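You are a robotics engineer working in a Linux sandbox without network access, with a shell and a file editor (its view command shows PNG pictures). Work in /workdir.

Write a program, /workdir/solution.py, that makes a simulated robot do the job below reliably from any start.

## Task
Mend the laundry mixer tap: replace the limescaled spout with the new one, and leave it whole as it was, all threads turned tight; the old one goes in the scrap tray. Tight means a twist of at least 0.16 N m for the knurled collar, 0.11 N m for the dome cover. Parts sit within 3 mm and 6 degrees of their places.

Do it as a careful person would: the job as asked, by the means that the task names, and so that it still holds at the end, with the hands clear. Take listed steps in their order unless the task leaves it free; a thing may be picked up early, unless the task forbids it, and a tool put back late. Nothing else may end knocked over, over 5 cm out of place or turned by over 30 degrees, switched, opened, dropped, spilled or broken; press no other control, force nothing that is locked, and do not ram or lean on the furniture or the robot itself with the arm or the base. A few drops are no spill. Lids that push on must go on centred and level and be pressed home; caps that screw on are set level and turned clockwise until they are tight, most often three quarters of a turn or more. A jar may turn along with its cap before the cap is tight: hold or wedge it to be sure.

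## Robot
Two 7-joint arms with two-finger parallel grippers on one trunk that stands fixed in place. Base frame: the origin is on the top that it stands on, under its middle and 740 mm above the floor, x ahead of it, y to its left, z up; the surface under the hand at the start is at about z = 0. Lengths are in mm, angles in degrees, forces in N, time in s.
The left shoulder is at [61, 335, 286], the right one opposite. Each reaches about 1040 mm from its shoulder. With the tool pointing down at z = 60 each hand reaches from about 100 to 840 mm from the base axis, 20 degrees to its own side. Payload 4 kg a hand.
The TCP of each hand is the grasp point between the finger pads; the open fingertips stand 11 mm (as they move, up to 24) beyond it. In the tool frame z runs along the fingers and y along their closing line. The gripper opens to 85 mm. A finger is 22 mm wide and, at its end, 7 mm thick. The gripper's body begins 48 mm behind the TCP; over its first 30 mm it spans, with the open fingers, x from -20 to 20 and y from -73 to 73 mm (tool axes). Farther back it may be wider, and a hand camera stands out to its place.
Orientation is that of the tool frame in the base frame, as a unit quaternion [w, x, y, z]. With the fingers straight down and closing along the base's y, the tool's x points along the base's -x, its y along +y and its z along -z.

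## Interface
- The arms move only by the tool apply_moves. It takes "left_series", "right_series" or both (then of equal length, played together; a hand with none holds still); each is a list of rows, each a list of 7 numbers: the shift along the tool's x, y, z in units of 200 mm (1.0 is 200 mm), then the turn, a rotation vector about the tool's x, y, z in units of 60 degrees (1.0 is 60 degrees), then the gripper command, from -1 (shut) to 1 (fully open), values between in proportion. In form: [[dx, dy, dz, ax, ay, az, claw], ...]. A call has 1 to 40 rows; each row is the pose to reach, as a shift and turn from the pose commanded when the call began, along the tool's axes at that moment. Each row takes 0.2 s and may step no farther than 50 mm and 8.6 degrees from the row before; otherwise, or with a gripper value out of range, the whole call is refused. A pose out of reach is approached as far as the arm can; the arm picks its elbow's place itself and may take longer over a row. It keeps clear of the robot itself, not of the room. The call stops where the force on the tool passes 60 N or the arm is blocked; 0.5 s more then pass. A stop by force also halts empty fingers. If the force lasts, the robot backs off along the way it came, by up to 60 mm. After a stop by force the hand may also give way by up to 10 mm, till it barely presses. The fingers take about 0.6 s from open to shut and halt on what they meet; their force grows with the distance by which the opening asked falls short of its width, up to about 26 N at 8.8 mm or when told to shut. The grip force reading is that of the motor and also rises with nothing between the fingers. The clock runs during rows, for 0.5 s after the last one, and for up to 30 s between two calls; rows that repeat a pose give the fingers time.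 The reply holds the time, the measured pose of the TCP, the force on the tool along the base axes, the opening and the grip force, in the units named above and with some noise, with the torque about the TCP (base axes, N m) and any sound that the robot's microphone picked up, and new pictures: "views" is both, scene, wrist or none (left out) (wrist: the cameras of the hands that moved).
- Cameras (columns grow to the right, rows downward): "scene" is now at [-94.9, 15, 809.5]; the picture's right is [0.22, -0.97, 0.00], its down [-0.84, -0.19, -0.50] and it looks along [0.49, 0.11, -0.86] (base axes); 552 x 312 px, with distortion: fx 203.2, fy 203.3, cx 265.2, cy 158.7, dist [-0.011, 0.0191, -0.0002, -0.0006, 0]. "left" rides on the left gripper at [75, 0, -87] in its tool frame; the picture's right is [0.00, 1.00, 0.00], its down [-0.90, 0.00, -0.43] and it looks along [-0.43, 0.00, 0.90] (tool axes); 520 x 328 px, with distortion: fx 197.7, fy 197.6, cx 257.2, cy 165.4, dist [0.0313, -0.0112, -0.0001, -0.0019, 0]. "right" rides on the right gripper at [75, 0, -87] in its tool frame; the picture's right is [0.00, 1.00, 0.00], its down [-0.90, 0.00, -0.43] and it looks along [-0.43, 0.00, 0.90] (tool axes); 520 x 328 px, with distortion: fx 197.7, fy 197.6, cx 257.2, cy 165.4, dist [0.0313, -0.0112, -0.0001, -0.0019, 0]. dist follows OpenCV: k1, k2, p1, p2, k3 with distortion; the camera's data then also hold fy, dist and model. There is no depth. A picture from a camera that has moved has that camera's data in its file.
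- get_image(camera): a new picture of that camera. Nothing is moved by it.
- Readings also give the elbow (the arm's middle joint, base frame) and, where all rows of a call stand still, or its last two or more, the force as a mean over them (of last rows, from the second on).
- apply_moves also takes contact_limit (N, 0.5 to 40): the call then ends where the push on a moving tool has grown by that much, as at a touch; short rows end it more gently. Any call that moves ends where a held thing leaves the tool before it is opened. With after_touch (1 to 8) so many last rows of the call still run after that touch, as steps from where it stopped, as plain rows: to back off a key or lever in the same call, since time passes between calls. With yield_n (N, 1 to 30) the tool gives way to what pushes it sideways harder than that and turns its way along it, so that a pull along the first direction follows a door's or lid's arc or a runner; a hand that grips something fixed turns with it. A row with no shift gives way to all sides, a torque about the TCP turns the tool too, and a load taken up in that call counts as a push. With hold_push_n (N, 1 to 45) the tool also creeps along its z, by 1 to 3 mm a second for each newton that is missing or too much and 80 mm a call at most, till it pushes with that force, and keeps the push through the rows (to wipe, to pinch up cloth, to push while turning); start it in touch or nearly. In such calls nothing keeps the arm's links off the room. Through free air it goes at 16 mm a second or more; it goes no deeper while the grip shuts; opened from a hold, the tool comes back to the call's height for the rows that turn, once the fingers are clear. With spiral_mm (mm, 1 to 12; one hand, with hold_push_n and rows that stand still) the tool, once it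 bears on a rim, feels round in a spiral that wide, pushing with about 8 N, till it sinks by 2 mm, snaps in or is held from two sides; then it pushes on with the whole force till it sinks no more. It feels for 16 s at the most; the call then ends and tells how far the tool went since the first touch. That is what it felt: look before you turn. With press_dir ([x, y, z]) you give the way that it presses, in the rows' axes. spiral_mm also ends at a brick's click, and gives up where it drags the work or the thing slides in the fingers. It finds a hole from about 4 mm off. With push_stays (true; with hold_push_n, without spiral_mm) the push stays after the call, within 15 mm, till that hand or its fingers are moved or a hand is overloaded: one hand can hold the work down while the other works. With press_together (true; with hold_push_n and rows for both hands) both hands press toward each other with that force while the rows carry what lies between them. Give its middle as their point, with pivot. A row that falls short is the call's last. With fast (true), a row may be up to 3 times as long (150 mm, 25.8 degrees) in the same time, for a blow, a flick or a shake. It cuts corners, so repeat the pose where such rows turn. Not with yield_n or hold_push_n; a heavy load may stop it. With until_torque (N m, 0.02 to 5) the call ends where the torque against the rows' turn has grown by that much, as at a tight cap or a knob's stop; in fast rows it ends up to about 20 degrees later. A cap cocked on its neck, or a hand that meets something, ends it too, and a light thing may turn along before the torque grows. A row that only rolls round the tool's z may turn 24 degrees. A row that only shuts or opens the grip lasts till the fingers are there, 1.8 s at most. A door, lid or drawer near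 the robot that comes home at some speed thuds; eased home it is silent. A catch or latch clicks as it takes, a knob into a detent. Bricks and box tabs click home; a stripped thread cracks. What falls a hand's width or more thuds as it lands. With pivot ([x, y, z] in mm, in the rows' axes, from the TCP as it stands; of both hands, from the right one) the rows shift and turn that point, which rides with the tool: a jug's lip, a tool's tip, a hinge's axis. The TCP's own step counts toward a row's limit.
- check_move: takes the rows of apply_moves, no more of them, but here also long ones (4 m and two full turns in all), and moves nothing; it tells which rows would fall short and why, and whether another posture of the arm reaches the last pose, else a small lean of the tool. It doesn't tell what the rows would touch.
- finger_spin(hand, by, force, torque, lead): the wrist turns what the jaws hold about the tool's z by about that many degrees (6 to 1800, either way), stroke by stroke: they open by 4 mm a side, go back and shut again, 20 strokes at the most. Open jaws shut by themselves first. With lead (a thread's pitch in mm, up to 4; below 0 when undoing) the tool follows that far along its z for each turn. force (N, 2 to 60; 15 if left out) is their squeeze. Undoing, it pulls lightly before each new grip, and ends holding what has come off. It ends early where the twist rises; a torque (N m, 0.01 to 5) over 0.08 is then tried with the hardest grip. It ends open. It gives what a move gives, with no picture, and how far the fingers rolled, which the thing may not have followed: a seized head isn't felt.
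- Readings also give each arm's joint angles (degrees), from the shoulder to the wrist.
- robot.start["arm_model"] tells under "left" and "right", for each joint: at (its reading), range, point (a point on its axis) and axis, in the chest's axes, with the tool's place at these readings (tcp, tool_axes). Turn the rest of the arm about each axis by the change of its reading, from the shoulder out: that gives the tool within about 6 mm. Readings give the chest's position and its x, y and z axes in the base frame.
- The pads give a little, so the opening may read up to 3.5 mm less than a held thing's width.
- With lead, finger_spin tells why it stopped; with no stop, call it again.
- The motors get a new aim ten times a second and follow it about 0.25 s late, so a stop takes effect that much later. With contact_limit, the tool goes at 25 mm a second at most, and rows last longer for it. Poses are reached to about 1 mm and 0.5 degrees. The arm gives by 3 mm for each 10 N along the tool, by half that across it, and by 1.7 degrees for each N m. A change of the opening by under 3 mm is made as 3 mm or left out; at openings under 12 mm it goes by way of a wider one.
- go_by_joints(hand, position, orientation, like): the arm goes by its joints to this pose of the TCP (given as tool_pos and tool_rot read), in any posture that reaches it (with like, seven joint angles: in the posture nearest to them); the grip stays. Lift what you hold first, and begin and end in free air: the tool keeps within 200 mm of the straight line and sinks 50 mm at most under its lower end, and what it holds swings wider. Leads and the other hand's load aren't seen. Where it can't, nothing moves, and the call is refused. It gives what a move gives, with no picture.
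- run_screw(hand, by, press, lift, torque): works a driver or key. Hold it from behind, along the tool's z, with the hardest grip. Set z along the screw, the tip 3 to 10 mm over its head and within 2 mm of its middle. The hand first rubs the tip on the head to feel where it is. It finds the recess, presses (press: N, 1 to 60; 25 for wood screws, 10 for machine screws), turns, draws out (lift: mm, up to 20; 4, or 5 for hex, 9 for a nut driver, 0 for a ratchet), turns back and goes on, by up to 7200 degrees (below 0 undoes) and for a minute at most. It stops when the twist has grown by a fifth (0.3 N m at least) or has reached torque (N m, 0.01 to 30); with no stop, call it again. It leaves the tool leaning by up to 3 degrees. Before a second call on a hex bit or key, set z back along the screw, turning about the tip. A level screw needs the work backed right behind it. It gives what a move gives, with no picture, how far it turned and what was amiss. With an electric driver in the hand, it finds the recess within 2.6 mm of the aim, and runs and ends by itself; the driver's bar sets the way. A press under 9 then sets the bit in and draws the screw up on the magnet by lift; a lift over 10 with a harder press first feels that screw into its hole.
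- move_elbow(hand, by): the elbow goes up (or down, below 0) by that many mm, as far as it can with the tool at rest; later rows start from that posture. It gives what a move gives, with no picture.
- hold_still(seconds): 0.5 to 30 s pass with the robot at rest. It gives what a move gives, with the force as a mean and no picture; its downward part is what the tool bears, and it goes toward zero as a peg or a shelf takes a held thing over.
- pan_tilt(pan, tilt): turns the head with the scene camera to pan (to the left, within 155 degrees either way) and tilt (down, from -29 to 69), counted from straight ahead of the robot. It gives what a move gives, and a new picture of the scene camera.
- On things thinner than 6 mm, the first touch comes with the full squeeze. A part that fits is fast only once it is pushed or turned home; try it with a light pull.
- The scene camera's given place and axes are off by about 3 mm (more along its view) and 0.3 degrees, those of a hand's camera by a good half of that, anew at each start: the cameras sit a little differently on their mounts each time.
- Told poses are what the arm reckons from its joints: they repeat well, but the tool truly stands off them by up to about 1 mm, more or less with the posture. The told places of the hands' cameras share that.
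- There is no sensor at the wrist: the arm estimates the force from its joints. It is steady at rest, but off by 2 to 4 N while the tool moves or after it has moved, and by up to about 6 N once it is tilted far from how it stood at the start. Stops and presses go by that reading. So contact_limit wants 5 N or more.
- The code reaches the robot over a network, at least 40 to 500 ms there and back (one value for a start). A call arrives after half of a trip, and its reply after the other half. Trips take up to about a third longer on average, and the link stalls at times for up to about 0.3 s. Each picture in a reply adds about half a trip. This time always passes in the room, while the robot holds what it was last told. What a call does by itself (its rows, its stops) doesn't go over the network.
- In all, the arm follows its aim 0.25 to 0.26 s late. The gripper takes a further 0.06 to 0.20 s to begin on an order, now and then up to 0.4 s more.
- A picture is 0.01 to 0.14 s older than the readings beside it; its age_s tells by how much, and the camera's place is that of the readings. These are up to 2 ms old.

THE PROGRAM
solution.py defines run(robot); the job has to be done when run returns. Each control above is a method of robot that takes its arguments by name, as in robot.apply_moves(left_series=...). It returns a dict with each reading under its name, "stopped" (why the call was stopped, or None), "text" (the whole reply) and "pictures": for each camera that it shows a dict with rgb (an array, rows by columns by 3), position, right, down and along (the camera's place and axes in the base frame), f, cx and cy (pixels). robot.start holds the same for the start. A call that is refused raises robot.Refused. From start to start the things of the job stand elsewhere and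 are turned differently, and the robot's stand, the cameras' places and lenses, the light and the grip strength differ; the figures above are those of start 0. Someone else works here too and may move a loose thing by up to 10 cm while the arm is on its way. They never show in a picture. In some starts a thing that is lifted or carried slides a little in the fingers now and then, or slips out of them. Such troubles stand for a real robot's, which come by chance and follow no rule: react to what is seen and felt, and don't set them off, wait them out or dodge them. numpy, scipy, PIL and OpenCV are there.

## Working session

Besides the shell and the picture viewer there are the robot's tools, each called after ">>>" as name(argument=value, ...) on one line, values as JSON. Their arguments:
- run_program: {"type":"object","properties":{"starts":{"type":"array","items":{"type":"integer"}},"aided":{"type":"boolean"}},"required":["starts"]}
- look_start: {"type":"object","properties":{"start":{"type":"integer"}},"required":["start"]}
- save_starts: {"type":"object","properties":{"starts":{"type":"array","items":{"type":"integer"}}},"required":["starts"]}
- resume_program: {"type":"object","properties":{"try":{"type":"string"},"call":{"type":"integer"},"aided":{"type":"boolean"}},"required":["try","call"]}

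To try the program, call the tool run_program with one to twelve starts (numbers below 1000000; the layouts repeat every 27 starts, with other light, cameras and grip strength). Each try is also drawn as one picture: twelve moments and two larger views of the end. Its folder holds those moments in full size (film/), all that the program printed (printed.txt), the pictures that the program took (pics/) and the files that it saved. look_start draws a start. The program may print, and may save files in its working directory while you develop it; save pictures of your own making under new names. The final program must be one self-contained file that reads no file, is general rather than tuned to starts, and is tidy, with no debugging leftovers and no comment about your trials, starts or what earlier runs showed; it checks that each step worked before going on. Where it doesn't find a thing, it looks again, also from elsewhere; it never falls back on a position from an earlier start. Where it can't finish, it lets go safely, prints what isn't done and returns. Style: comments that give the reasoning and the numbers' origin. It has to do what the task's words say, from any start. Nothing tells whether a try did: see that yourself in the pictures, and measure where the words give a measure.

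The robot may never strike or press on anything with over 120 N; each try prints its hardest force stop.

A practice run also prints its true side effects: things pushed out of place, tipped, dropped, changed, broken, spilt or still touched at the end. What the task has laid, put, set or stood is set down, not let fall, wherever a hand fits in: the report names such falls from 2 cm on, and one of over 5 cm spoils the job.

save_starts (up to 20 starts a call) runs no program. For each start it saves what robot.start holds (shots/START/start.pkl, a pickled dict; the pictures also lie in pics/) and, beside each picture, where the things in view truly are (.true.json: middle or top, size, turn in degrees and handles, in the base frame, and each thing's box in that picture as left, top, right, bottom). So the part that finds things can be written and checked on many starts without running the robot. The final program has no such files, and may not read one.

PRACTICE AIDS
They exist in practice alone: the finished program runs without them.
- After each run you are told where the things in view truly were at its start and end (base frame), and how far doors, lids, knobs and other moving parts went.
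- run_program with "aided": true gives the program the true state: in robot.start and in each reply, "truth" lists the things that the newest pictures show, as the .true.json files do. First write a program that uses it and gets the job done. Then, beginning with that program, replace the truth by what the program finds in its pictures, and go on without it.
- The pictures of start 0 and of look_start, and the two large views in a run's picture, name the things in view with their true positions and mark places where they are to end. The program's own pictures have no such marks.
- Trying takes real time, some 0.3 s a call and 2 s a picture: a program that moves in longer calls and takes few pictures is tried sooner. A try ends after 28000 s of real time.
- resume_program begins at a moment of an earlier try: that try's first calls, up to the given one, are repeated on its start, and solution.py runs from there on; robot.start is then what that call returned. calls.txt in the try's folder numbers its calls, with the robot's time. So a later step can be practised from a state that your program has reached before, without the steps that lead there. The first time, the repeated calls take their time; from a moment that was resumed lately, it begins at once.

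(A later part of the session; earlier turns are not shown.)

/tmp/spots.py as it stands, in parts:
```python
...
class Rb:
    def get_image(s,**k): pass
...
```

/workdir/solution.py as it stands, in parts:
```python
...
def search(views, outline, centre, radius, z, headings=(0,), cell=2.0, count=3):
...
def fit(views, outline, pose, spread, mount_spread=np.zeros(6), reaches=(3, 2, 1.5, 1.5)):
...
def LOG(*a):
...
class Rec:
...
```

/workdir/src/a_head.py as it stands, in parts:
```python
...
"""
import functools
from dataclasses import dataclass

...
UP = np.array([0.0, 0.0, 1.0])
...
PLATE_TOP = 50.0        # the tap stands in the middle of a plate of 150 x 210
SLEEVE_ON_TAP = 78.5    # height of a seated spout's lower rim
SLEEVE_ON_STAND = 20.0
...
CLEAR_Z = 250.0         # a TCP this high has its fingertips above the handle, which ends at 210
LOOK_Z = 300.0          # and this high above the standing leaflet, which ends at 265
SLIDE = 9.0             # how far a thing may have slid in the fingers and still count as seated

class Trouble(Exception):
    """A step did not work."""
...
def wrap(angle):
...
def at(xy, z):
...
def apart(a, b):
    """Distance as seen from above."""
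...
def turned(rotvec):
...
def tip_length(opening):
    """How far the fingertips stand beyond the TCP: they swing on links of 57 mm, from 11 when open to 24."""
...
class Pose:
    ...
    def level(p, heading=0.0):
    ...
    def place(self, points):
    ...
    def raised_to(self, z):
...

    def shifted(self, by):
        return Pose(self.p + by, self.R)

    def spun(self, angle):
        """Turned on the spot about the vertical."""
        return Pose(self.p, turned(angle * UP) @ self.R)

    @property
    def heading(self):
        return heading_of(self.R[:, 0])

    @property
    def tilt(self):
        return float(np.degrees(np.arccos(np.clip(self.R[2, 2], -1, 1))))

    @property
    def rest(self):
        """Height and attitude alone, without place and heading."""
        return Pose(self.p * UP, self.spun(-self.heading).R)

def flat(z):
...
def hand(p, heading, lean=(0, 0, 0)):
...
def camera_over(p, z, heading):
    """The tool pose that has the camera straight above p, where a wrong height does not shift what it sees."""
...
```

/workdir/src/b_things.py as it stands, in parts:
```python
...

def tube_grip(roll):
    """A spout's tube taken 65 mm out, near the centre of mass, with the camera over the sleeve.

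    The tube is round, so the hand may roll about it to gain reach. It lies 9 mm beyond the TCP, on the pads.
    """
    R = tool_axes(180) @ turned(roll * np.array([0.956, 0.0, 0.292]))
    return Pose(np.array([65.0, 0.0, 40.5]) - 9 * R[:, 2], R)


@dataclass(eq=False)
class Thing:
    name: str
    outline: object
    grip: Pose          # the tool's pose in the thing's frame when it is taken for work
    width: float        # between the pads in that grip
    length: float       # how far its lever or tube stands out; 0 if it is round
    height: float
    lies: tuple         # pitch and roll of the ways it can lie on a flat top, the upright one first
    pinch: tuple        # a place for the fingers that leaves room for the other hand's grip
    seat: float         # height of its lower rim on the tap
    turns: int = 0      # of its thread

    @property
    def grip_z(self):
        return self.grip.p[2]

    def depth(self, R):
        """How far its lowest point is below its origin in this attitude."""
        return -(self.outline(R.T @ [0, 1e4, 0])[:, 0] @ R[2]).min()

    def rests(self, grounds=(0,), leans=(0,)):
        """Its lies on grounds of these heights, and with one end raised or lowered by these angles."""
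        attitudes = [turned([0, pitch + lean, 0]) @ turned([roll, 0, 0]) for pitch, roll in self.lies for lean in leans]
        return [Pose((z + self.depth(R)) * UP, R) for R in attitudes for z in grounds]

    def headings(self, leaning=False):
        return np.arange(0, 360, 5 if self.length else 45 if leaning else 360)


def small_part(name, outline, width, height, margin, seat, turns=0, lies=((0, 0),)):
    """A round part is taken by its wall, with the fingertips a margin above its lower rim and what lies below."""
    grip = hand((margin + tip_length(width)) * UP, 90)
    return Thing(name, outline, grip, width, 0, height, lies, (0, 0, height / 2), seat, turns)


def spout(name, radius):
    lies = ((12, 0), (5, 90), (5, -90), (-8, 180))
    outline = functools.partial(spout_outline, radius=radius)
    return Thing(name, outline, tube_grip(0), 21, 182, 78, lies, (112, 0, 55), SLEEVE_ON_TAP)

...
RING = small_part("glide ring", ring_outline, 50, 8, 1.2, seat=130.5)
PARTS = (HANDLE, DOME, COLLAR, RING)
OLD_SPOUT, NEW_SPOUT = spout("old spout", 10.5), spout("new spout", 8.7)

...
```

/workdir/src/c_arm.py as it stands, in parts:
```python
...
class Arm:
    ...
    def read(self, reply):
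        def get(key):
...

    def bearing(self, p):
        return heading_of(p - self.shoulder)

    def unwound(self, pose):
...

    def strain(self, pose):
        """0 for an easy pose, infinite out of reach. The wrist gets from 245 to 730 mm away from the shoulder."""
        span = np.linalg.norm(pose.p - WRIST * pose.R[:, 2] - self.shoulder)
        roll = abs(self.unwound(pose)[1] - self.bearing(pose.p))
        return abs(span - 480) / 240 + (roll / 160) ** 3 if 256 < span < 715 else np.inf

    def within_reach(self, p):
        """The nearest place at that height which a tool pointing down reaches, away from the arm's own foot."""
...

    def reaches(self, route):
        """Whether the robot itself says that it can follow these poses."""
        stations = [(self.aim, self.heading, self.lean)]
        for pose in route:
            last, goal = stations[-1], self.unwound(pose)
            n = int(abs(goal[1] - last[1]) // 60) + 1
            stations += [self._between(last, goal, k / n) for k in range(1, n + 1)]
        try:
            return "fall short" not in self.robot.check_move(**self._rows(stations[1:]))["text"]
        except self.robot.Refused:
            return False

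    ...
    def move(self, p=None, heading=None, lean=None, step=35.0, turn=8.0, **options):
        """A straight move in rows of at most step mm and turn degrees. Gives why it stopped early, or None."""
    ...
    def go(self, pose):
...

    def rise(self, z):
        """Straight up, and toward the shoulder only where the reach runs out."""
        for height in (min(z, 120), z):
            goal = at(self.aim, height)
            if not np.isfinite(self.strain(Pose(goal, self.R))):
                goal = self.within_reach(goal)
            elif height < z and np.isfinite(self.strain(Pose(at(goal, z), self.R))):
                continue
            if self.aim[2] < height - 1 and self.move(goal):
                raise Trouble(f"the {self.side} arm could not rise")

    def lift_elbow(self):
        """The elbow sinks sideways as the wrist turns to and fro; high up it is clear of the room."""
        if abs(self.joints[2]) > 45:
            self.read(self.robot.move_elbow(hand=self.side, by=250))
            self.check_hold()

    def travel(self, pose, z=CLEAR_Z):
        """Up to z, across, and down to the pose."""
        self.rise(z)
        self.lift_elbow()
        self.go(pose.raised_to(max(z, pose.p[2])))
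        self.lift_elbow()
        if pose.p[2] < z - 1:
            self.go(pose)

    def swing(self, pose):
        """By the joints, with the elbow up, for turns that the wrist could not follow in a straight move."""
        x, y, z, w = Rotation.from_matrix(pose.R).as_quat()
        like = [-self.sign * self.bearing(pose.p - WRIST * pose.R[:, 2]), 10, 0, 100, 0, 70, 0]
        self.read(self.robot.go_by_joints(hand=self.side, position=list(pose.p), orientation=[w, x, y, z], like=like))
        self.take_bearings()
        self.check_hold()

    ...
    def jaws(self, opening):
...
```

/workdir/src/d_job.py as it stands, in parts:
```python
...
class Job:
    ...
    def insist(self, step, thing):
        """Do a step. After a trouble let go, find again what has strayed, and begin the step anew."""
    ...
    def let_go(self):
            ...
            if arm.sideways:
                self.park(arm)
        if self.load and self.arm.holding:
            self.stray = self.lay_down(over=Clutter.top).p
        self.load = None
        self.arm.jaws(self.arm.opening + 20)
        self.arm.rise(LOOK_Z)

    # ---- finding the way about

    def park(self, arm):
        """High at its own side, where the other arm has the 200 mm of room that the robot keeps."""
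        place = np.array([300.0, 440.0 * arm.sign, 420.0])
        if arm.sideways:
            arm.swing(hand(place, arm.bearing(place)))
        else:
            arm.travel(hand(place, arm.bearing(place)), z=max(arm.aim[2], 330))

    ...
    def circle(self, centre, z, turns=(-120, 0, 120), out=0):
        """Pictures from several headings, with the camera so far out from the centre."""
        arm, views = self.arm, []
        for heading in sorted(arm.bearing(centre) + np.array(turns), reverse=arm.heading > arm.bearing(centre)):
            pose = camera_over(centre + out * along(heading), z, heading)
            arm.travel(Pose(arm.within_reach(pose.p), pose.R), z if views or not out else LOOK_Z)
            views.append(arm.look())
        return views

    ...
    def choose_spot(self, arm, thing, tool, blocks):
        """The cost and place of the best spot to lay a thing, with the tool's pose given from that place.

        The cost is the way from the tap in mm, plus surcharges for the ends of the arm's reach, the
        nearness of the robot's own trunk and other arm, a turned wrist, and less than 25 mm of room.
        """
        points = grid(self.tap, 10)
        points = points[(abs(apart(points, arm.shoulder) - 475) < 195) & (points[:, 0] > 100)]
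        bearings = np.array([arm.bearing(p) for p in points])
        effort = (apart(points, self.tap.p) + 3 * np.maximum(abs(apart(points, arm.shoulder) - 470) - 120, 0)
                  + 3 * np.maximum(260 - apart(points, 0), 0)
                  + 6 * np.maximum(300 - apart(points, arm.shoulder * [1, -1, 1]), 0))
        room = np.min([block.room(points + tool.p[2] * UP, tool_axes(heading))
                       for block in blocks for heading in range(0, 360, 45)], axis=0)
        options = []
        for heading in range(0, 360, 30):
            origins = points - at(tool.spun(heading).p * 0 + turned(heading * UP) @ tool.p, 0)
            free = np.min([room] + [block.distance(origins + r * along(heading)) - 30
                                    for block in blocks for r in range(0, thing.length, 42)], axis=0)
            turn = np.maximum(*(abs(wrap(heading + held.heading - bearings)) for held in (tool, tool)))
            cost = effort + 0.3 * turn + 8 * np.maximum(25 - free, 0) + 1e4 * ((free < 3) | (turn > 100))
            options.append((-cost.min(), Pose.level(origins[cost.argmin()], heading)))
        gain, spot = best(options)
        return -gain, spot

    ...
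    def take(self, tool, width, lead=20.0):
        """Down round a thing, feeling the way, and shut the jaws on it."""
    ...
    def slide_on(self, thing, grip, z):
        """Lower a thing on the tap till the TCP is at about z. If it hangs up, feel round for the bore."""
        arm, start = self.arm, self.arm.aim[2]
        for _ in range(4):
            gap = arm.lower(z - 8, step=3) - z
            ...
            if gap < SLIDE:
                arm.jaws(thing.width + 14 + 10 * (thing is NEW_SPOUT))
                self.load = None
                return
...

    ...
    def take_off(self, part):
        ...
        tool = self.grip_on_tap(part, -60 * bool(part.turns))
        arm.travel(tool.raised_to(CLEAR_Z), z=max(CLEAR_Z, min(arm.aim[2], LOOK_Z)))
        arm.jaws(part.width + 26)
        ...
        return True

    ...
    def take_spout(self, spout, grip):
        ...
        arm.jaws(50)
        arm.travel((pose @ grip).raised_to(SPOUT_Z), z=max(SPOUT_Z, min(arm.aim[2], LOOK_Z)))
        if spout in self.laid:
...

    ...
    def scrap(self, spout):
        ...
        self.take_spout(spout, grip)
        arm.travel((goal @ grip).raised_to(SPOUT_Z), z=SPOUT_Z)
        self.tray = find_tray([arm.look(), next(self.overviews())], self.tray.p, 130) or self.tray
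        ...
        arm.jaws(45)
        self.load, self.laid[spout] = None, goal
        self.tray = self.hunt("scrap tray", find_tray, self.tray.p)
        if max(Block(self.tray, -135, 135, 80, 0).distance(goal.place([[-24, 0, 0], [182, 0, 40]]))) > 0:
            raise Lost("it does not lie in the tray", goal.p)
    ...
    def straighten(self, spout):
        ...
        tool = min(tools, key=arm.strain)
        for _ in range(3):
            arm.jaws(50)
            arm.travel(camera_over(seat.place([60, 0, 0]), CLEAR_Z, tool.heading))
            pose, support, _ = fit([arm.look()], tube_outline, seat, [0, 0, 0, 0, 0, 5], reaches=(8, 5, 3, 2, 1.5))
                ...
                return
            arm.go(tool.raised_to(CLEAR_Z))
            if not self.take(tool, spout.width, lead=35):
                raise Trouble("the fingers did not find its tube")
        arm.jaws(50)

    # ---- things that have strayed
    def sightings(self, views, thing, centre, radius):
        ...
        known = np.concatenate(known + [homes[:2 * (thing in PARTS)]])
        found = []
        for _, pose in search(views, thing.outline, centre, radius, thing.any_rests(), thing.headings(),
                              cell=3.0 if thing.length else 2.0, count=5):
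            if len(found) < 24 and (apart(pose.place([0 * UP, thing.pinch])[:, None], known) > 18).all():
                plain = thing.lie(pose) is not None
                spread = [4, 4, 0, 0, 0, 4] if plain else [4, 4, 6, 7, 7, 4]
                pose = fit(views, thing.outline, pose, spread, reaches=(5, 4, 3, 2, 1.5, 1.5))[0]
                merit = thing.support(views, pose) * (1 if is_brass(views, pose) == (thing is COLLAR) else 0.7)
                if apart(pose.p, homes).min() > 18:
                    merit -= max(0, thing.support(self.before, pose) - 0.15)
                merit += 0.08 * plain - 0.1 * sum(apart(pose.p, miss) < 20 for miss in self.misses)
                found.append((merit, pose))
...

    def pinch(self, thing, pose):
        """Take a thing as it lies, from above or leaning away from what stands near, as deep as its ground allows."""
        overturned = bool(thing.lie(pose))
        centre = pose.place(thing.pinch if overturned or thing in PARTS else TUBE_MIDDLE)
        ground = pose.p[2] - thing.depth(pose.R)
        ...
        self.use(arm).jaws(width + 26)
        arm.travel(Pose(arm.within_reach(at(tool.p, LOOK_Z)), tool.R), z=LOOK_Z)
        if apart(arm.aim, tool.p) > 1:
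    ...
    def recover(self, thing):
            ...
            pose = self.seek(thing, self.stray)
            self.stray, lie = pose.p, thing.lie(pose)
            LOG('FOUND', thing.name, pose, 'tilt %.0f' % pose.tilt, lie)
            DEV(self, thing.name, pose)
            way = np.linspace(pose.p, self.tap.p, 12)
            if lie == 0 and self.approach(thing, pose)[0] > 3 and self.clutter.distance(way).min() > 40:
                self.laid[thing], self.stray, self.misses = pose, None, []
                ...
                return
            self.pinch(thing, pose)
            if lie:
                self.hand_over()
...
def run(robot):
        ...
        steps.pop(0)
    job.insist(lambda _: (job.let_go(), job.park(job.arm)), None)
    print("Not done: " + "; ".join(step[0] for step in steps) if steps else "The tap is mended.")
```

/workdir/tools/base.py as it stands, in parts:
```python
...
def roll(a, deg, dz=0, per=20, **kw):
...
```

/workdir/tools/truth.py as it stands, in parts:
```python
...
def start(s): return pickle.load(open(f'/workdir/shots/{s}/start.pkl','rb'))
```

```bash
cd /workdir; python - <<'EOF'
import re
def sub(f, a, b, n=1):
    s=open(f).read(); assert s.count(a)>=1, (f,a); 
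    if n==1: assert s.count(a)==1, (f,a,s.count(a))
    open(f,'w').write(s.replace(a,b))
f='src/a_head.py'
sub(f,"import functools\n","import contextlib\nimport functools\nimport itertools\n")
sub(f,"SLIDE = 9.0 ","SPOUT_Z = 260.0         # a spout carried this high has its sleeve 20 above the stem\nSLIDE = 9.0 ")
f='src/b_things.py'
sub(f,'''    return Pose(np.array([65.0, 0.0, 40.5]) - 9 * R[:, 2], R)''','''    return Pose(TUBE_MIDDLE - 9 * R[:, 2], R)''')
sub(f,'''def tube_grip(roll):
    """A spout's tube taken 65 mm out, near the centre of mass, with the camera over the sleeve.
''','''TUBE_MIDDLE = np.array([65.0, 0.0, 40.5])       # on the tube's axis, near a spout's centre of mass


def tube_grip(roll):
    """A spout taken by its tube, with the camera over the sleeve.
''')
s=open(f).read()
a=s.index("@dataclass(eq=False)\nclass Thing"); b=s.index("PARTS = (")
s=s[:a]+'''@dataclass(eq=False)
class Thing:
    name: str
    outline: object
    grip: Pose          # the tool's pose in the thing's frame when it is taken for work
    width: float        # between the pads in that grip
    length: int         # how far its lever or tube stands out; 0 if it is round
    height: float
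    lies: tuple         # pitch and roll of the ways it can lie on a flat top, the upright one first
    pinch: tuple        # a place for the fingers that leaves room for the other hand's grip
    girth: tuple        # its width there, and by how much that varies with its lie
    seat: float         # height of its lower rim on the tap
    turns: int = 0      # of its thread

    @property
    def grip_z(self):
        return self.grip.p[2]

    def depth(self, R):
        """How far its lowest point is below its origin in this attitude."""
        return -(self.outline(R.T @ [0, 1e4, 0])[:, 0] @ R[2]).min()

    def rests(self, grounds=(0,), leans=(0,)):
        """Its lies on grounds of these heights, with one end raised or lowered by these angles."""
        attitudes = [turned([0, pitch + lean, 0]) @ turned([roll, 0, 0]) for pitch, roll in self.lies for lean in leans]
        rests = [Pose((z + self.depth(R)) * UP, R) for R in attitudes for z in grounds]
        return rests + [flat(SLEEVE_ON_STAND)] * (self is NEW_SPOUT)

    def any_rests(self):
        """Where it may end after a fall: on the table, the stand or the plate, or against one; a spout also on the tap."""
        rests = self.rests((0, 25, PLATE_TOP), (0, -13, 13) if self.length else (0, 30))
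        if self not in PARTS:
            rests += [flat(SLEEVE_ON_TAP)]
            rests += [Pose(z * UP, turned([0, pitch, 0])) for z in (110, 125, 140, 155) for pitch in (8, 22)]
        return rests

    def lie(self, pose):
        """The plain rest that a pose is within 7 mm and 8 degrees of, or None."""
        near = (rest for rest in self.rests() if abs(rest.p[2] - pose.p[2]) < 7 and rest.R[2] @ pose.R[2] > 0.99)
        return next(near, None)

    def support(self, views, pose):
        """The round end is much the same in all things, so a lever or tube has to show by itself as well."""
        def piece(eye, far):
            samples = self.outline(eye)
            return samples[(apart(samples[:, 0], 0) > 26) == far]

        return min(fit(views, functools.partial(piece, far=far), pose, [1, 1, 1, 0, 0, 0], reaches=(2, 1.5))[1]
                   for far in (False, bool(self.length)))


def small_part(name, outline, width, height, margin, seat, turns=0, lies=((0, 0),)):
    """A round part is taken by its wall, with the fingertips a margin above its lower rim and what lies below."""
    grip = hand((margin + tip_length(width)) * UP, 90)
    return Thing(name, outline, grip, width, 0, height, lies, (0, 0, height / 2), (width, 3.5), seat, turns)


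def new_or_old_spout(name, radius):
    lies = ((12, 0), (5, 90), (5, -90), (-8, 180))
    outline = functools.partial(spout_outline, radius=radius)
    return Thing(name, outline, tube_grip(0), 21, 182, 78, lies, (112, 0, 55), (21, 3.5), SLEEVE_ON_TAP)


HANDLE = Thing("handle", handle_outline, hand((4 + tip_length(45)) * UP, 180), 45, 98, 40,
               lies=((0, 0), (8, 90), (8, -90), (-6, 180)), pinch=(58, 0, 30), girth=(11, 9), seat=171)
DOME = small_part("dome cover", dome_outline, 48, 18, 2.0, seat=151, turns=2, lies=((0, 0), (0, 180)))
COLLAR = small_part("collar", collar_outline, 47, 12, 1.5, seat=139, turns=3)
RING = small_part("glide ring", ring_outline, 50, 8, 1.2, seat=130.5)
'''+s[b:]
s=s.replace('spout("old spout", 10.5), spout("new spout", 8.7)','new_or_old_spout("old spout", 10.5), new_or_old_spout("new spout", 8.7)')
open(f,'w').write(s)
f='src/c_arm.py'
sub(f,'''    def bearing(self, p):''','''    @property
    def sideways(self):
        return np.linalg.norm(self.lean) > 40

    def bearing(self, p):''')
sub(f,'''    def strain(self, pose):''','''    def roll(self, pose):
        return abs(self.unwound(pose)[1] - self.bearing(pose.p))

    def strain(self, pose):''')
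sub(f,'''        roll = abs(self.unwound(pose)[1] - self.bearing(pose.p))
        return abs(span - 480) / 240 + (roll / 160) ** 3''','''        return abs(span - 480) / 240 + (self.roll(pose) / 160) ** 3''')
sub(f,'''    def reaches(self, route):''','''    def reachable(self, pose):
        return pose if np.isfinite(self.strain(pose)) else Pose(self.within_reach(pose.p), pose.R)

    def reaches(self, route):''')
s=open(f).read()
a=s.index("    def rise(self, z):"); b=s.index("    def lift_elbow")
s=s[:a]+'''    def rise(self, z):
        """Straight up, and toward the shoulder only where the reach runs out, once the low things are passed."""
        goal = self.reachable(Pose(at(self.aim, z), self.R)).p
        for p in [at(self.aim, min(z, 120))] * int(apart(goal, self.aim) > 0) + [goal]:
            if self.aim[2] < p[2] - 1 and self.move(p):
                raise Trouble(f"the {self.side} arm could not rise")

'''+s[b:]
a=s.index("    def travel("); b=s.index("    def swing")
s=s[:a]+'''    def travel(self, pose, z=CLEAR_Z):
        """Up to z, across, and down to the pose. A hand that comes from higher up crosses above the leaflet."""
        self.rise(z)
        self.lift_elbow()
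        self.go(self.reachable(pose.raised_to(max(z, pose.p[2], min(self.aim[2], LOOK_Z)))))
        self.lift_elbow()
        if np.linalg.norm(pose.p - self.aim) > 1:
            self.go(pose)

'''+s[b:]
open(f,'w').write(s)
f='src/d_job.py'
sub(f,'''            origins = points - at(tool.spun(heading).p * 0 + turned(heading * UP) @ tool.p, 0)
''','''            origins = points - at(turned(heading * UP) @ tool.p, 0)
''')
sub(f,"for held in (tool, tool))","for held in (tool, thing.grip))")
sub(f,'''        for heading in sorted(arm.bearing(centre) + np.array(turns), reverse=arm.heading > arm.bearing(centre)):
''','''        for heading in arm.bearing(centre) + np.array(turns) * (1 if arm.heading < arm.bearing(centre) else -1):
''')
sub(f,"arm.travel(tool.raised_to(CLEAR_Z), z=max(CLEAR_Z, min(arm.aim[2], LOOK_Z)))","arm.travel(tool.raised_to(CLEAR_Z))")
sub(f,"z=max(SPOUT_Z, min(arm.aim[2], LOOK_Z)))","z=SPOUT_Z)")
sub(f,"arm.jaws(thing.width + 14 + 10 * (thing is NEW_SPOUT))","arm.jaws(max(thing.width + 14, 45))")
sub(f,'''        self.load, self.laid[spout] = None, goal
''','''        self.load, self.laid[spout] = None, goal
        arm.rise(CLEAR_Z)
''')
sub(f,'''        for _ in range(3):
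            arm.jaws(50)
            arm.travel(camera_over(seat''','''        for _ in range(3):
            arm.travel(camera_over(seat''')
sub(f,'''            arm.go(tool.raised_to(CLEAR_Z))
            if not self.take(tool, spout.width, lead=35):
                raise Trouble("the fingers did not find its tube")
        arm.jaws(50)
''','''            arm.go(tool.raised_to(CLEAR_Z))
            if not self.take(tool, spout.width, lead=35):
                raise Trouble("the fingers did not find its tube")
            arm.jaws(50)
''')
sub(f,'''thing.any_rests(), thing.headings(),
                              cell=3.0 if thing.length else 2.0, count=5):''','''thing.any_rests(), headings, cell, count=5):''')
sub(f,'''        found = []
        for _, pose in search(''','''        headings, cell = (range(0, 360, 5), 3.0) if thing.length else (range(0, 360, 45), 2.0)
        found, reaches = [], (5, 4, 3, 2, 1.5, 1.5)
        for _, pose in search(''')
sub(f,'''                plain = thing.lie(pose) is not None
                spread = [4, 4, 0, 0, 0, 4] if plain else [4, 4, 6, 7, 7, 4]
                pose = fit(views, thing.outline, pose, spread, reaches=(5, 4, 3, 2, 1.5, 1.5))[0]
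''','''                if not thing.lie(pose):
                    pose = fit(views, thing.outline, pose, [4, 4, 6, 7, 7, 4], reaches=reaches)[0]
                lie = thing.lie(pose)
                if lie:
                    pose = Pose.level(at(pose.p, 0), pose.heading) @ lie
                    pose = fit(views, thing.outline, pose, [4, 4, 0, 0, 0, 4], reaches=reaches)[0]
''')
sub(f,"merit += 0.08 * plain -","merit += 0.08 * bool(lie) -")
sub(f,'''    def pinch(self, thing, pose):''','''    def pinch(self, thing, pose, overturned):''')
sub(f,'''        overturned = bool(thing.lie(pose))
''','')
sub(f,'''        arm.travel(Pose(arm.within_reach(at(tool.p, LOOK_Z)), tool.R), z=LOOK_Z)''','''        arm.travel(arm.reachable(tool.raised_to(LOOK_Z)), z=LOOK_Z)''')
sub(f,'''            self.stray, lie = pose.p, thing.lie(pose)
''','''            self.stray, lie = pose.p, thing.lie(pose)
            upright, overturned = lie and lie.tilt < 45, lie and lie.tilt > 45
''')
sub(f,"if lie == 0 and self","if upright and self")
sub(f,'''            self.pinch(thing, pose)
            if lie:''','''            self.pinch(thing, pose, overturned)
            if overturned:''')
sub(f,'''    job.insist(lambda _: (job.let_go(), job.park(job.arm)), None)
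''','''    job.withdraw()
''')
sub(f,'''    # ---- finding the way about
''','''    def withdraw(self):
        for _ in range(3):
            with contextlib.suppress(Trouble, self.robot.Refused):
                self.let_go()
                self.park(self.arm)
                return

    # ---- finding the way about
''')
EOF
cat > src/x_dev.py <<'EOF'
NAMES = {'handle': 'tap handle', 'dome cover': 'dome cover', 'collar': 'knurled collar', 'glide ring': 'glide ring', 'old spout': 'limescaled spout'}
MIDS = {'tap handle': (38, 0, 19.5), 'new spout': (78, 0, 39), 'limescaled spout': (78, 0, 39), 'dome cover': (0, 0, 9), 'knurled collar': (0, 0, 6), 'glide ring': (0, 0, 4)}
def true_pose(rep, name):
    for t in rep.get('truth') or []:
        if t['name'] == name:
            c = np.array(t.get('centre', t.get('top')), float); d = t['yaw'] - 90
            R = turned(d * UP)
            if 'spout' in name or 'handle' in name: R = R @ turned([0, t['tilt'], 0])
            P = Pose(c - R @ MIDS.get(name, (0, 0, 4)), R); P.info = t
            return P
Pose.__repr__ = lambda s: '(%.1f %.1f %.1f h%.1f)' % (*s.p, s.heading)
def DEV(job, name, pose=None):
    if not job.robot.start.get('truth'): return
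    name = NAMES.get(name, name)
    P = true_pose(job.robot.get_image(camera=job.arm.side), name)
    if P is None: P = true_pose(job.robot.get_image(camera='scene'), name)
    if P is None: return LOG('TRUE', name, None)
    if pose is not None:
        return LOG('TRUE', name, P.info['centre'], 'tilt', P.info['tilt'], 'ERR', np.round(pose.place(MIDS[name]) - P.info['centre'], 1), round(pose.tilt - P.info['tilt']))
    tap = true_pose(job.robot.start, 'dome cover'); h = true_pose(job.robot.start, 'tap handle').heading
    LOG('TRUE', name, np.round(P.p - at(tap.p, 0), 1), 'turn', round(wrap(P.heading - h), 1), 'tilt', P.info['tilt'])
_run, _print = run, print
def print(*a):
    _print(*a); LOG('PRINT', *a)
def run(robot):
    robot = Rec(robot)
    for n in ('dome cover', 'tap handle', 'new spout', 'mixer scrap'): LOG('TRUE', n, true_pose(robot.start, n))
    try: _run(robot)
    except Exception:
        import traceback; LOG('CRASH', traceback.format_exc()); raise
    LOG('END t', robot.last['t'], 'cpu %.0f' % (_time.process_time() - robot.t0))
EOF
./mk; wc -l solution.py
```

```text
1560 solution.py
```

>>> run_program(starts=[10,107,21,101,105,108], aided=true)

```text
start 10: the program crashed; ended at 0 s after 0 calls; force stops 0; side effects: none; picture: runs/027_start10/film.png
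truly, at the start (base frame, mm): new spout middle [559.0, 226.0, 59.0], turned 8.0 degrees; glide ring middle [305.0, 120.0, 134.0], turned 45.0 degrees; knurled collar middle [304.0, 120.0, 145.0], turned 45.0 degrees; dome cover middle [304.0, 120.0, 160.0], turned 45.0 degrees; tap handle middle [331.0, 93.0, 190.0], turned 45.0 degrees; limescaled spout middle [360.0, 65.0, 117.0], turned 45.0 degrees; mixer scrap top [211.0, -211.0, 4.0], turned 25.0 degrees
truly, at the end (base frame, mm): new spout middle [559.0, 226.0, 59.0], turned 8.0 degrees; glide ring middle [305.0, 120.0, 134.0], turned 45.0 degrees; knurled collar middle [304.0, 120.0, 145.0], turned 45.0 degrees; dome cover middle [304.0, 120.0, 160.0], turned 45.0 degrees; tap handle middle [331.0, 93.0, 190.0], turned 45.0 degrees; limescaled spout middle [360.0, 65.0, 117.0], turned 45.0 degrees; mixer scrap top [211.0, -211.0, 4.0], turned 25.0 degrees
Traceback (most recent call last):
  File "solution.py", line 1556, in run
    for n in ('dome cover', 'tap handle', 'new spout', 'mixer scrap'): LOG('TRUE', n, true_pose(robot.start, n))
                                                                       ~~~^^^^^^^^^^^^^^^^^^^^^^^^^^^^^^^^^^^^^^
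  File "solution.py", line 1498, in LOG
    print(*a, file=_LOG, flush=True)
    ~~~~~^^^^^^^^^^^^^^^^^^^^^^^^^^^
TypeError: print() got an unexpected keyword argument 'file'

start 107: the program crashed; ended at 0 s after 0 calls; force stops 0; side effects: none; picture: runs/027_start107/film.png
truly, at the start (base frame, mm): new spout middle [273.0, -356.0, 59.0], turned -87.0 degrees; glide ring middle [419.0, -100.0, 134.0], turned -90.0 degrees; knurled collar middle [420.0, -100.0, 145.0], turned -90.0 degrees; dome cover middle [420.0, -100.0, 160.0], turned -90.0 degrees; tap handle middle [382.0, -100.0, 190.0], turned -90.0 degrees; limescaled spout middle [341.0, -100.0, 117.0], turned -90.0 degrees; mixer scrap top [369.0, 132.0, 4.0], turned -61.0 degrees; scrap tray middle [369.0, 132.0, 14.0], turned -61.0 degrees
truly, at the end (base frame, mm): new spout middle [273.0, -356.0, 59.0], turned -87.0 degrees; glide ring middle [419.0, -100.0, 134.0], turned -90.0 degrees; knurled collar middle [420.0, -100.0, 145.0], turned -90.0 degrees; dome cover middle [420.0, -100.0, 160.0], turned -90.0 degrees; tap handle middle [382.0, -100.0, 190.0], turned -90.0 degrees; limescaled spout middle [341.0, -100.0, 117.0], turned -90.0 degrees; mixer scrap top [369.0, 132.0, 4.0], turned -61.0 degrees; scrap tray middle [369.0, 132.0, 14.0], turned -61.0 degrees
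Traceback (most recent call last):
  File "solution.py", line 1556, in run
    for n in ('dome cover', 'tap handle', 'new spout', 'mixer scrap'): LOG('TRUE', n, true_pose(robot.start, n))
                                                                       ~~~^^^^^^^^^^^^^^^^^^^^^^^^^^^^^^^^^^^^^^
  File "solution.py", line 1498, in LOG
    print(*a, file=_LOG, flush=True)
    ~~~~~^^^^^^^^^^^^^^^^^^^^^^^^^^^
TypeError: print() got an unexpected keyword argument 'file'

start 21: the program crashed; ended at 0 s after 0 calls; force stops 0; side effects: none; picture: runs/027_start21/film.png
truly, at the start (base frame, mm): new spout middle [239.0, -275.0, 59.0], turned -72.0 degrees; glide ring middle [419.0, -50.0, 134.0], turned -90.0 degrees; knurled collar middle [420.0, -50.0, 145.0], turned -90.0 degrees; dome cover middle [420.0, -50.0, 160.0], turned -90.0 degrees; tap handle middle [382.0, -50.0, 190.0], turned -90.0 degrees; limescaled spout middle [341.0, -50.0, 117.0], turned -90.0 degrees; mixer scrap top [512.0, 244.0, 4.0], turned -82.0 degrees; scrap tray middle [512.0, 244.0, 14.0], turned -82.0 degrees
truly, at the end (base frame, mm): new spout middle [239.0, -275.0, 59.0], turned -72.0 degrees; glide ring middle [419.0, -50.0, 134.0], turned -90.0 degrees; knurled collar middle [420.0, -50.0, 145.0], turned -90.0 degrees; dome cover middle [420.0, -50.0, 160.0], turned -90.0 degrees; tap handle middle [382.0, -50.0, 190.0], turned -90.0 degrees; limescaled spout middle [341.0, -50.0, 117.0], turned -90.0 degrees; mixer scrap top [512.0, 244.0, 4.0], turned -82.0 degrees; scrap tray middle [512.0, 244.0, 14.0], turned -82.0 degrees
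Traceback (most recent call last):
  File "solution.py", line 1556, in run
    for n in ('dome cover', 'tap handle', 'new spout', 'mixer scrap'): LOG('TRUE', n, true_pose(robot.start, n))
                                                                       ~~~^^^^^^^^^^^^^^^^^^^^^^^^^^^^^^^^^^^^^^
  File "solution.py", line 1498, in LOG
    print(*a, file=_LOG, flush=True)
    ~~~~~^^^^^^^^^^^^^^^^^^^^^^^^^^^
TypeError: print() got an unexpected keyword argument 'file'

start 101: the program crashed; ended at 0 s after 0 calls; force stops 0; side effects: none; picture: runs/027_start101/film.png
truly, at the start (base frame, mm): new spout middle [336.0, -310.0, 59.0], turned -71.0 degrees; glide ring middle [319.0, -50.0, 134.0], turned -90.0 degrees; knurled collar middle [320.0, -50.0, 145.0], turned -90.0 degrees; dome cover middle [320.0, -50.0, 160.0], turned -90.0 degrees; tap handle middle [282.0, -50.0, 190.0], turned -90.0 degrees; limescaled spout middle [241.0, -50.0, 117.0], turned -90.0 degrees; mixer scrap top [339.0, 237.0, 4.0], turned -72.0 degrees
truly, at the end (base frame, mm): new spout middle [336.0, -310.0, 59.0], turned -71.0 degrees; glide ring middle [319.0, -50.0, 134.0], turned -90.0 degrees; knurled collar middle [320.0, -50.0, 145.0], turned -90.0 degrees; dome cover middle [320.0, -50.0, 160.0], turned -90.0 degrees; tap handle middle [282.0, -50.0, 190.0], turned -90.0 degrees; limescaled spout middle [241.0, -50.0, 117.0], turned -90.0 degrees; mixer scrap top [339.0, 237.0, 4.0], turned -72.0 degrees
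Traceback (most recent call last):
  File "solution.py", line 1556, in run
    for n in ('dome cover', 'tap handle', 'new spout', 'mixer scrap'): LOG('TRUE', n, true_pose(robot.start, n))
                                                                       ~~~^^^^^^^^^^^^^^^^^^^^^^^^^^^^^^^^^^^^^^
  File "solution.py", line 1498, in LOG
    print(*a, file=_LOG, flush=True)
    ~~~~~^^^^^^^^^^^^^^^^^^^^^^^^^^^
TypeError: print() got an unexpected keyword argument 'file'

start 105: the program crashed; ended at 0 s after 0 calls; force stops 0; side effects: none; picture: runs/027_start105/film.png
truly, at the start (base frame, mm): new spout middle [246.0, -183.0, 59.0], turned -95.0 degrees; glide ring middle [419.0, 50.0, 134.0], turned -90.0 degrees; knurled collar middle [420.0, 50.0, 145.0], turned -90.0 degrees; dome cover middle [420.0, 50.0, 160.0], turned -90.0 degrees; tap handle middle [382.0, 50.0, 190.0], turned -90.0 degrees; limescaled spout middle [341.0, 50.0, 117.0], turned -90.0 degrees; mixer scrap top [292.0, 286.0, 4.0], turned -106.0 degrees; scrap tray middle [292.0, 286.0, 14.0], turned -106.0 degrees; spout stand middle [256.0, -184.0, 24.0], turned -95.0 degrees
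truly, at the end (base frame, mm): new spout middle [246.0, -183.0, 59.0], turned -95.0 degrees; glide ring middle [419.0, 50.0, 134.0], turned -90.0 degrees; knurled collar middle [420.0, 50.0, 145.0], turned -90.0 degrees; dome cover middle [420.0, 50.0, 160.0], turned -90.0 degrees; tap handle middle [382.0, 50.0, 190.0], turned -90.0 degrees; limescaled spout middle [341.0, 50.0, 117.0], turned -90.0 degrees; mixer scrap top [292.0, 286.0, 4.0], turned -106.0 degrees; scrap tray middle [292.0, 286.0, 14.0], turned -106.0 degrees; spout stand middle [256.0, -184.0, 24.0], turned -95.0 degrees
Traceback (most recent call last):
  File "solution.py", line 1556, in run
    for n in ('dome cover', 'tap handle', 'new spout', 'mixer scrap'): LOG('TRUE', n, true_pose(robot.start, n))
                                                                       ~~~^^^^^^^^^^^^^^^^^^^^^^^^^^^^^^^^^^^^^^
  File "solution.py", line 1498, in LOG
    print(*a, file=_LOG, flush=True)
    ~~~~~^^^^^^^^^^^^^^^^^^^^^^^^^^^
TypeError: print() got an unexpected keyword argument 'file'

start 108: the program crashed; ended at 0 s after 0 calls; force stops 0; side effects: none; picture: runs/027_start108/film.png
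truly, at the start (base frame, mm): new spout middle [301.0, -201.0, 59.0], turned -109.0 degrees; glide ring middle [419.0, 0.0, 134.0], turned -90.0 degrees; knurled collar middle [420.0, 0.0, 145.0], turned -90.0 degrees; dome cover middle [420.0, 0.0, 160.0], turned -90.0 degrees; tap handle middle [382.0, 0.0, 190.0], turned -90.0 degrees; limescaled spout middle [341.0, 0.0, 117.0], turned -90.0 degrees; mixer scrap top [467.0, 304.0, 4.0], turned -59.0 degrees; spout stand middle [311.0, -205.0, 24.0], turned -109.0 degrees
truly, at the end (base frame, mm): new spout middle [301.0, -201.0, 59.0], turned -109.0 degrees; glide ring middle [419.0, 0.0, 134.0], turned -90.0 degrees; knurled collar middle [420.0, 0.0, 145.0], turned -90.0 degrees; dome cover middle [420.0, 0.0, 160.0], turned -90.0 degrees; tap handle middle [382.0, 0.0, 190.0], turned -90.0 degrees; limescaled spout middle [341.0, 0.0, 117.0], turned -90.0 degrees; mixer scrap top [467.0, 304.0, 4.0], turned -59.0 degrees; spout stand middle [311.0, -205.0, 24.0], turned -109.0 degrees
Traceback (most recent call last):
  File "solution.py", line 1556, in run
    for n in ('dome cover', 'tap handle', 'new spout', 'mixer scrap'): LOG('TRUE', n, true_pose(robot.start, n))
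                                                                       ~~~^^^^^^^^^^^^^^^^^^^^^^^^^^^^^^^^^^^^^^
  File "solution.py", line 1498, in LOG
    print(*a, file=_LOG, flush=True)
    ~~~~~^^^^^^^^^^^^^^^^^^^^^^^^^^^
TypeError: print() got an unexpected keyword argument 'file'
```

```bash
cd /workdir; sed -i "s/    print(\*a, file=_LOG, flush=True)/    _LOG.write(' '.join(map(str, a)) + '\\\\n'); _LOG.flush()/" src/z_rec.py; sed -n 1,5p src/z_rec.py; ./mk
```

```text
import pickle as _pk, sys as _sys, time as _time, os as _os
_LOG = open('log.txt', 'w')
def LOG(*a):
    _LOG.write(' '.join(map(str, a)) + '\n'); _LOG.flush()
class Rec:
```

>>> run_program(starts=[10], aided=true)

```text
start 10: the program ran to its end; ended at 896 s after 436 calls; force stops 0; side effects: none; picture: runs/028_start10/film.png
truly, at the start (base frame, mm): new spout middle [559.0, 226.0, 59.0], turned 8.0 degrees; glide ring middle [305.0, 120.0, 134.0], turned 45.0 degrees; knurled collar middle [304.0, 120.0, 145.0], turned 45.0 degrees; dome cover middle [304.0, 120.0, 160.0], turned 45.0 degrees; tap handle middle [331.0, 93.0, 190.0], turned 45.0 degrees; limescaled spout middle [360.0, 65.0, 117.0], turned 45.0 degrees; mixer scrap top [211.0, -211.0, 4.0], turned 25.0 degrees
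truly, at the end (base frame, mm): new spout middle [360.0, 65.0, 117.0], turned 45.0 degrees; glide ring middle [304.0, 120.0, 135.0], turned -76.0 degrees; knurled collar middle [304.0, 120.0, 145.0], turned 166.0 degrees; dome cover middle [304.0, 120.0, 160.0], turned -14.0 degrees; tap handle middle [331.0, 93.0, 190.0], turned 45.0 degrees; limescaled spout middle [211.0, -215.0, 31.0], turned -156.0 degrees; mixer scrap top [211.0, -211.0, 4.0], turned 25.0 degrees; leaflet middle [431.0, 526.0, 133.0], turned 45.0 degrees
The tap is mended.
```

```bash
cd /workdir; tools/ev 028_start10 200; grep -n "straighten" runs/028_start10/log.txt | cut -c1-220
```

```text
TRUE dome cover (304.0 120.0 151.0 h-45.0)
TRUE tap handle (304.1 119.9 170.5 h-45.0)
TRUE new spout (548.1 303.2 20.0 h-82.0)
TRUE mixer scrap (211.0 -211.0 0.0 h-65.0)
PLATE 0.68 (300.0 120.0 0.0 h136.0)
FITPLATE 0.81 (303.2 120.0 0.0 h134.9) [-0.03 -0.65  1.35  0.03 -0.01 -0.  ]
TAP 0.76 (303.2 120.0 0.0 h-45.1)
TRAY 0.98 (211.2 -212.0 0.0 h114.0)
SPOUT 0.51 (548.2 302.5 20.0 h-80.0)
SPOUT 0.76 (544.4 305.7 20.0 h-80.0)
WORKER right
LAID handle 0.7 (331.3 -106.3 0.0 h-60.0)
FITPLATE 0.82 (304.7 119.2 0.0 h-45.0) [-0.78  0.71  0.39 -0.11 -0.08 -0.04]
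STEM right 0.96 (304.7 119.5 0.0 h-45.1) [-0.05  0.01  0.    0.    0.    0.  ]
LAID dome cover -0.4 (495.4 -170.6 0.0 h-60.0)
LAID collar -0.4 (587.4 -93.0 0.0 h-60.0)
LAID glide ring 0.3 (410.3 -269.6 0.0 h-90.0)
PLAN left 0 1.61 (245.8 -289.7 8.9 h114.0)
FITPLATE 0.82 (303.3 120.1 0.0 h-45.1) [-0.01  0.04  0.09 -0.01  0.    0.  ]
STEM left 0.96 (303.5 120.3 0.0 h-45.1) [-0.36  0.36  0.    0.    0.    0.  ]
TRAY 0.63 (211.2 -212.0 0.0 h114.0)
TRAYZ 0.4
TRAY 0.76 (211.2 -212.0 0.0 h114.0)
PLAN right -24 3.01 (303.5 120.3 78.5 h-45.1)
NADIR new spout 0.74 (547.3 302.5 20.0 h-81.4)
NADIR new spout 0.68 (547.3 302.6 20.0 h-81.6)
SLEEVE 0.8 [-0.3  1.4 -0.8]
TRUE new spout [ -0.2   0.2 182. ] turn 0.0 tilt 0
SEAT -1.4 [-1.  -0.1  0.2]
NADIR glide ring 0.84 (409.9 -269.6 0.1 h-90.0)
NADIR glide ring 0.88 (409.9 -270.1 0.1 h-90.0)
TRUE glide ring [  1.   0. 197.] turn -73.0 tilt 0
SEAT 0.6 [0.4 1.2 2.9]
NADIR collar 0.97 (587.0 -94.1 0.0 h-60.0)
NADIR collar 0.84 (586.2 -94.2 0.0 h-60.0)
TRUE knurled collar [  0.   0. 198.] turn 122.0 tilt 1
SEAT 0.6 [-1.3  0.6  2.1]
TIGHT collar 9 [0.   0.89] 116
NADIR dome cover 0.48 (494.4 -171.1 0.0 h-60.0)
NADIR dome cover 0.6 (494.7 -171.2 0.0 h-60.0)
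TRUE dome cover [  1.   0. 198.] turn -58.0 tilt 0
SEAT 0.7 [-1.6  0.7  0.9]
TIGHT dome cover 6 [0.   0.43 0.84] 111
TURN 0.71 -2.1
TRUE new spout [ 0.3  1.5 80.4] turn -2.0 tilt 1
TRUE knurled collar [  0.   0. 139.] turn 121.0 tilt 0
TURN 0.71 -0.0
TRUE new spout [ 0.4  0.6 79.4] turn 0.0 tilt 1
TRUE knurled collar [  0.   0. 139.] turn 121.0 tilt 0
NADIR handle 0.8 (331.8 -106.6 0.0 h-60.0)
NADIR handle 0.78 (331.8 -107.2 0.0 h-59.6)
TRUE tap handle [  0.4   1.6 198.2] turn -1.0 tilt 1
SEAT 1.0 [ 0.6 -0.1  3.3]
SNAP [-0.8 -6.  23.1] [304.8 119.4 221.3] True
PRINT The tap is mended.
END t 895.4 cpu 9
419:#376 t806 r move<rise<travel<straighten p 304.5 119.3 250.2 h 112.4 tl 0.1 0.2 F 0.6 2.5 0.8 Mz -0.09 w 62.4 g 0 J 44 33 -30 76 17 75 38
420:#377 t809 r move<go<travel<straighten p 399.3 23.1 250.3 h 134.5 tl -0.1 0.0 F 1.0 1.2 1.9 Mz -0.05 w 62.4 g 0 J 25 32 -36 80 18 74 73
421:#378 pic right look<straighten<insist
423:#379 pic right DEV<straighten<insist
425:#380 pic right DEV<straighten<insist
427:#381 t811 r move<go<straighten<insist p 383.5 39.4 250.1 h 134.4 tl -0.1 -0.2 F 0.5 0.0 1.5 Mz 0.03 w 62.4 g 0 J 28 32 -36 80 19 74 70
428:#382 t813 r move<line_up<take<straighten p 383.2 39.6 185.5 h 134.3 tl -0.2 -0.2 F -0.2 1.5 1.2 Mz 0.05 w 62.4 g 0 J 28 36 -34 87 21 64 68
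429:#383 t814 r move<line_up<take<straighten p 383.8 39.9 181.3 h 134.4 tl -0.2 -0.2 F -0.6 0.7 1.6 Mz -0.04 w 62.4 g 0 J 28 36 -34 87 21 64 68
430:#384 t815 r move<line_up<take<straighten p 384.0 40.5 177.4 h 134.4 tl -0.0 -0.1 F 1.2 0.4 2.2 Mz -0.02 w 62.4 g 0 J 28 36 -34 88 22 63 68
431:#385 t818 r move<lower<take<straighten p 384.5 40.5 142.6 h 134.4 tl -0.0 -0.1 F 0.7 1.5 1.8 Mz 0.14 w 62.4 g 0 J 29 39 -32 90 23 58 66
432:#386 t820 r jaws<grasp<take<straighten p 384.5 40.3 142.8 h 134.8 tl -0.0 -0.1 F 1.1 0.7 1.6 Mz -0.06 w 20.8 g 38 J 29 39 -33 90 23 58 67
433:#387 t821 r jaws<straighten<insist p 384.5 40.4 142.8 h 134.9 tl -0.0 -0.1 F 1.6 1.1 1.3 Mz -0.09 w 50.0 g 0 J 29 39 -33 90 23 58 67
434:#388 t824 r move<rise<travel<straighten p 384.5 40.7 250.5 h 134.9 tl 0.0 0.0 F 0.5 2.2 0.6 Mz -0.20 w 50.0 g 0 J 27 32 -36 80 19 74 71
435:#389 t824 r move<go<travel<straighten p 399.9 23.7 249.9 h 134.8 tl -0.1 0.0 F 0.0 0.6 2.0 Mz -0.06 w 50.0 g 0 J 24 32 -36 80 19 74 73
436:#390 pic right look<straighten<insist
438:#391 pic right DEV<straighten<insist
440:#392 pic right DEV<straighten<insist
```

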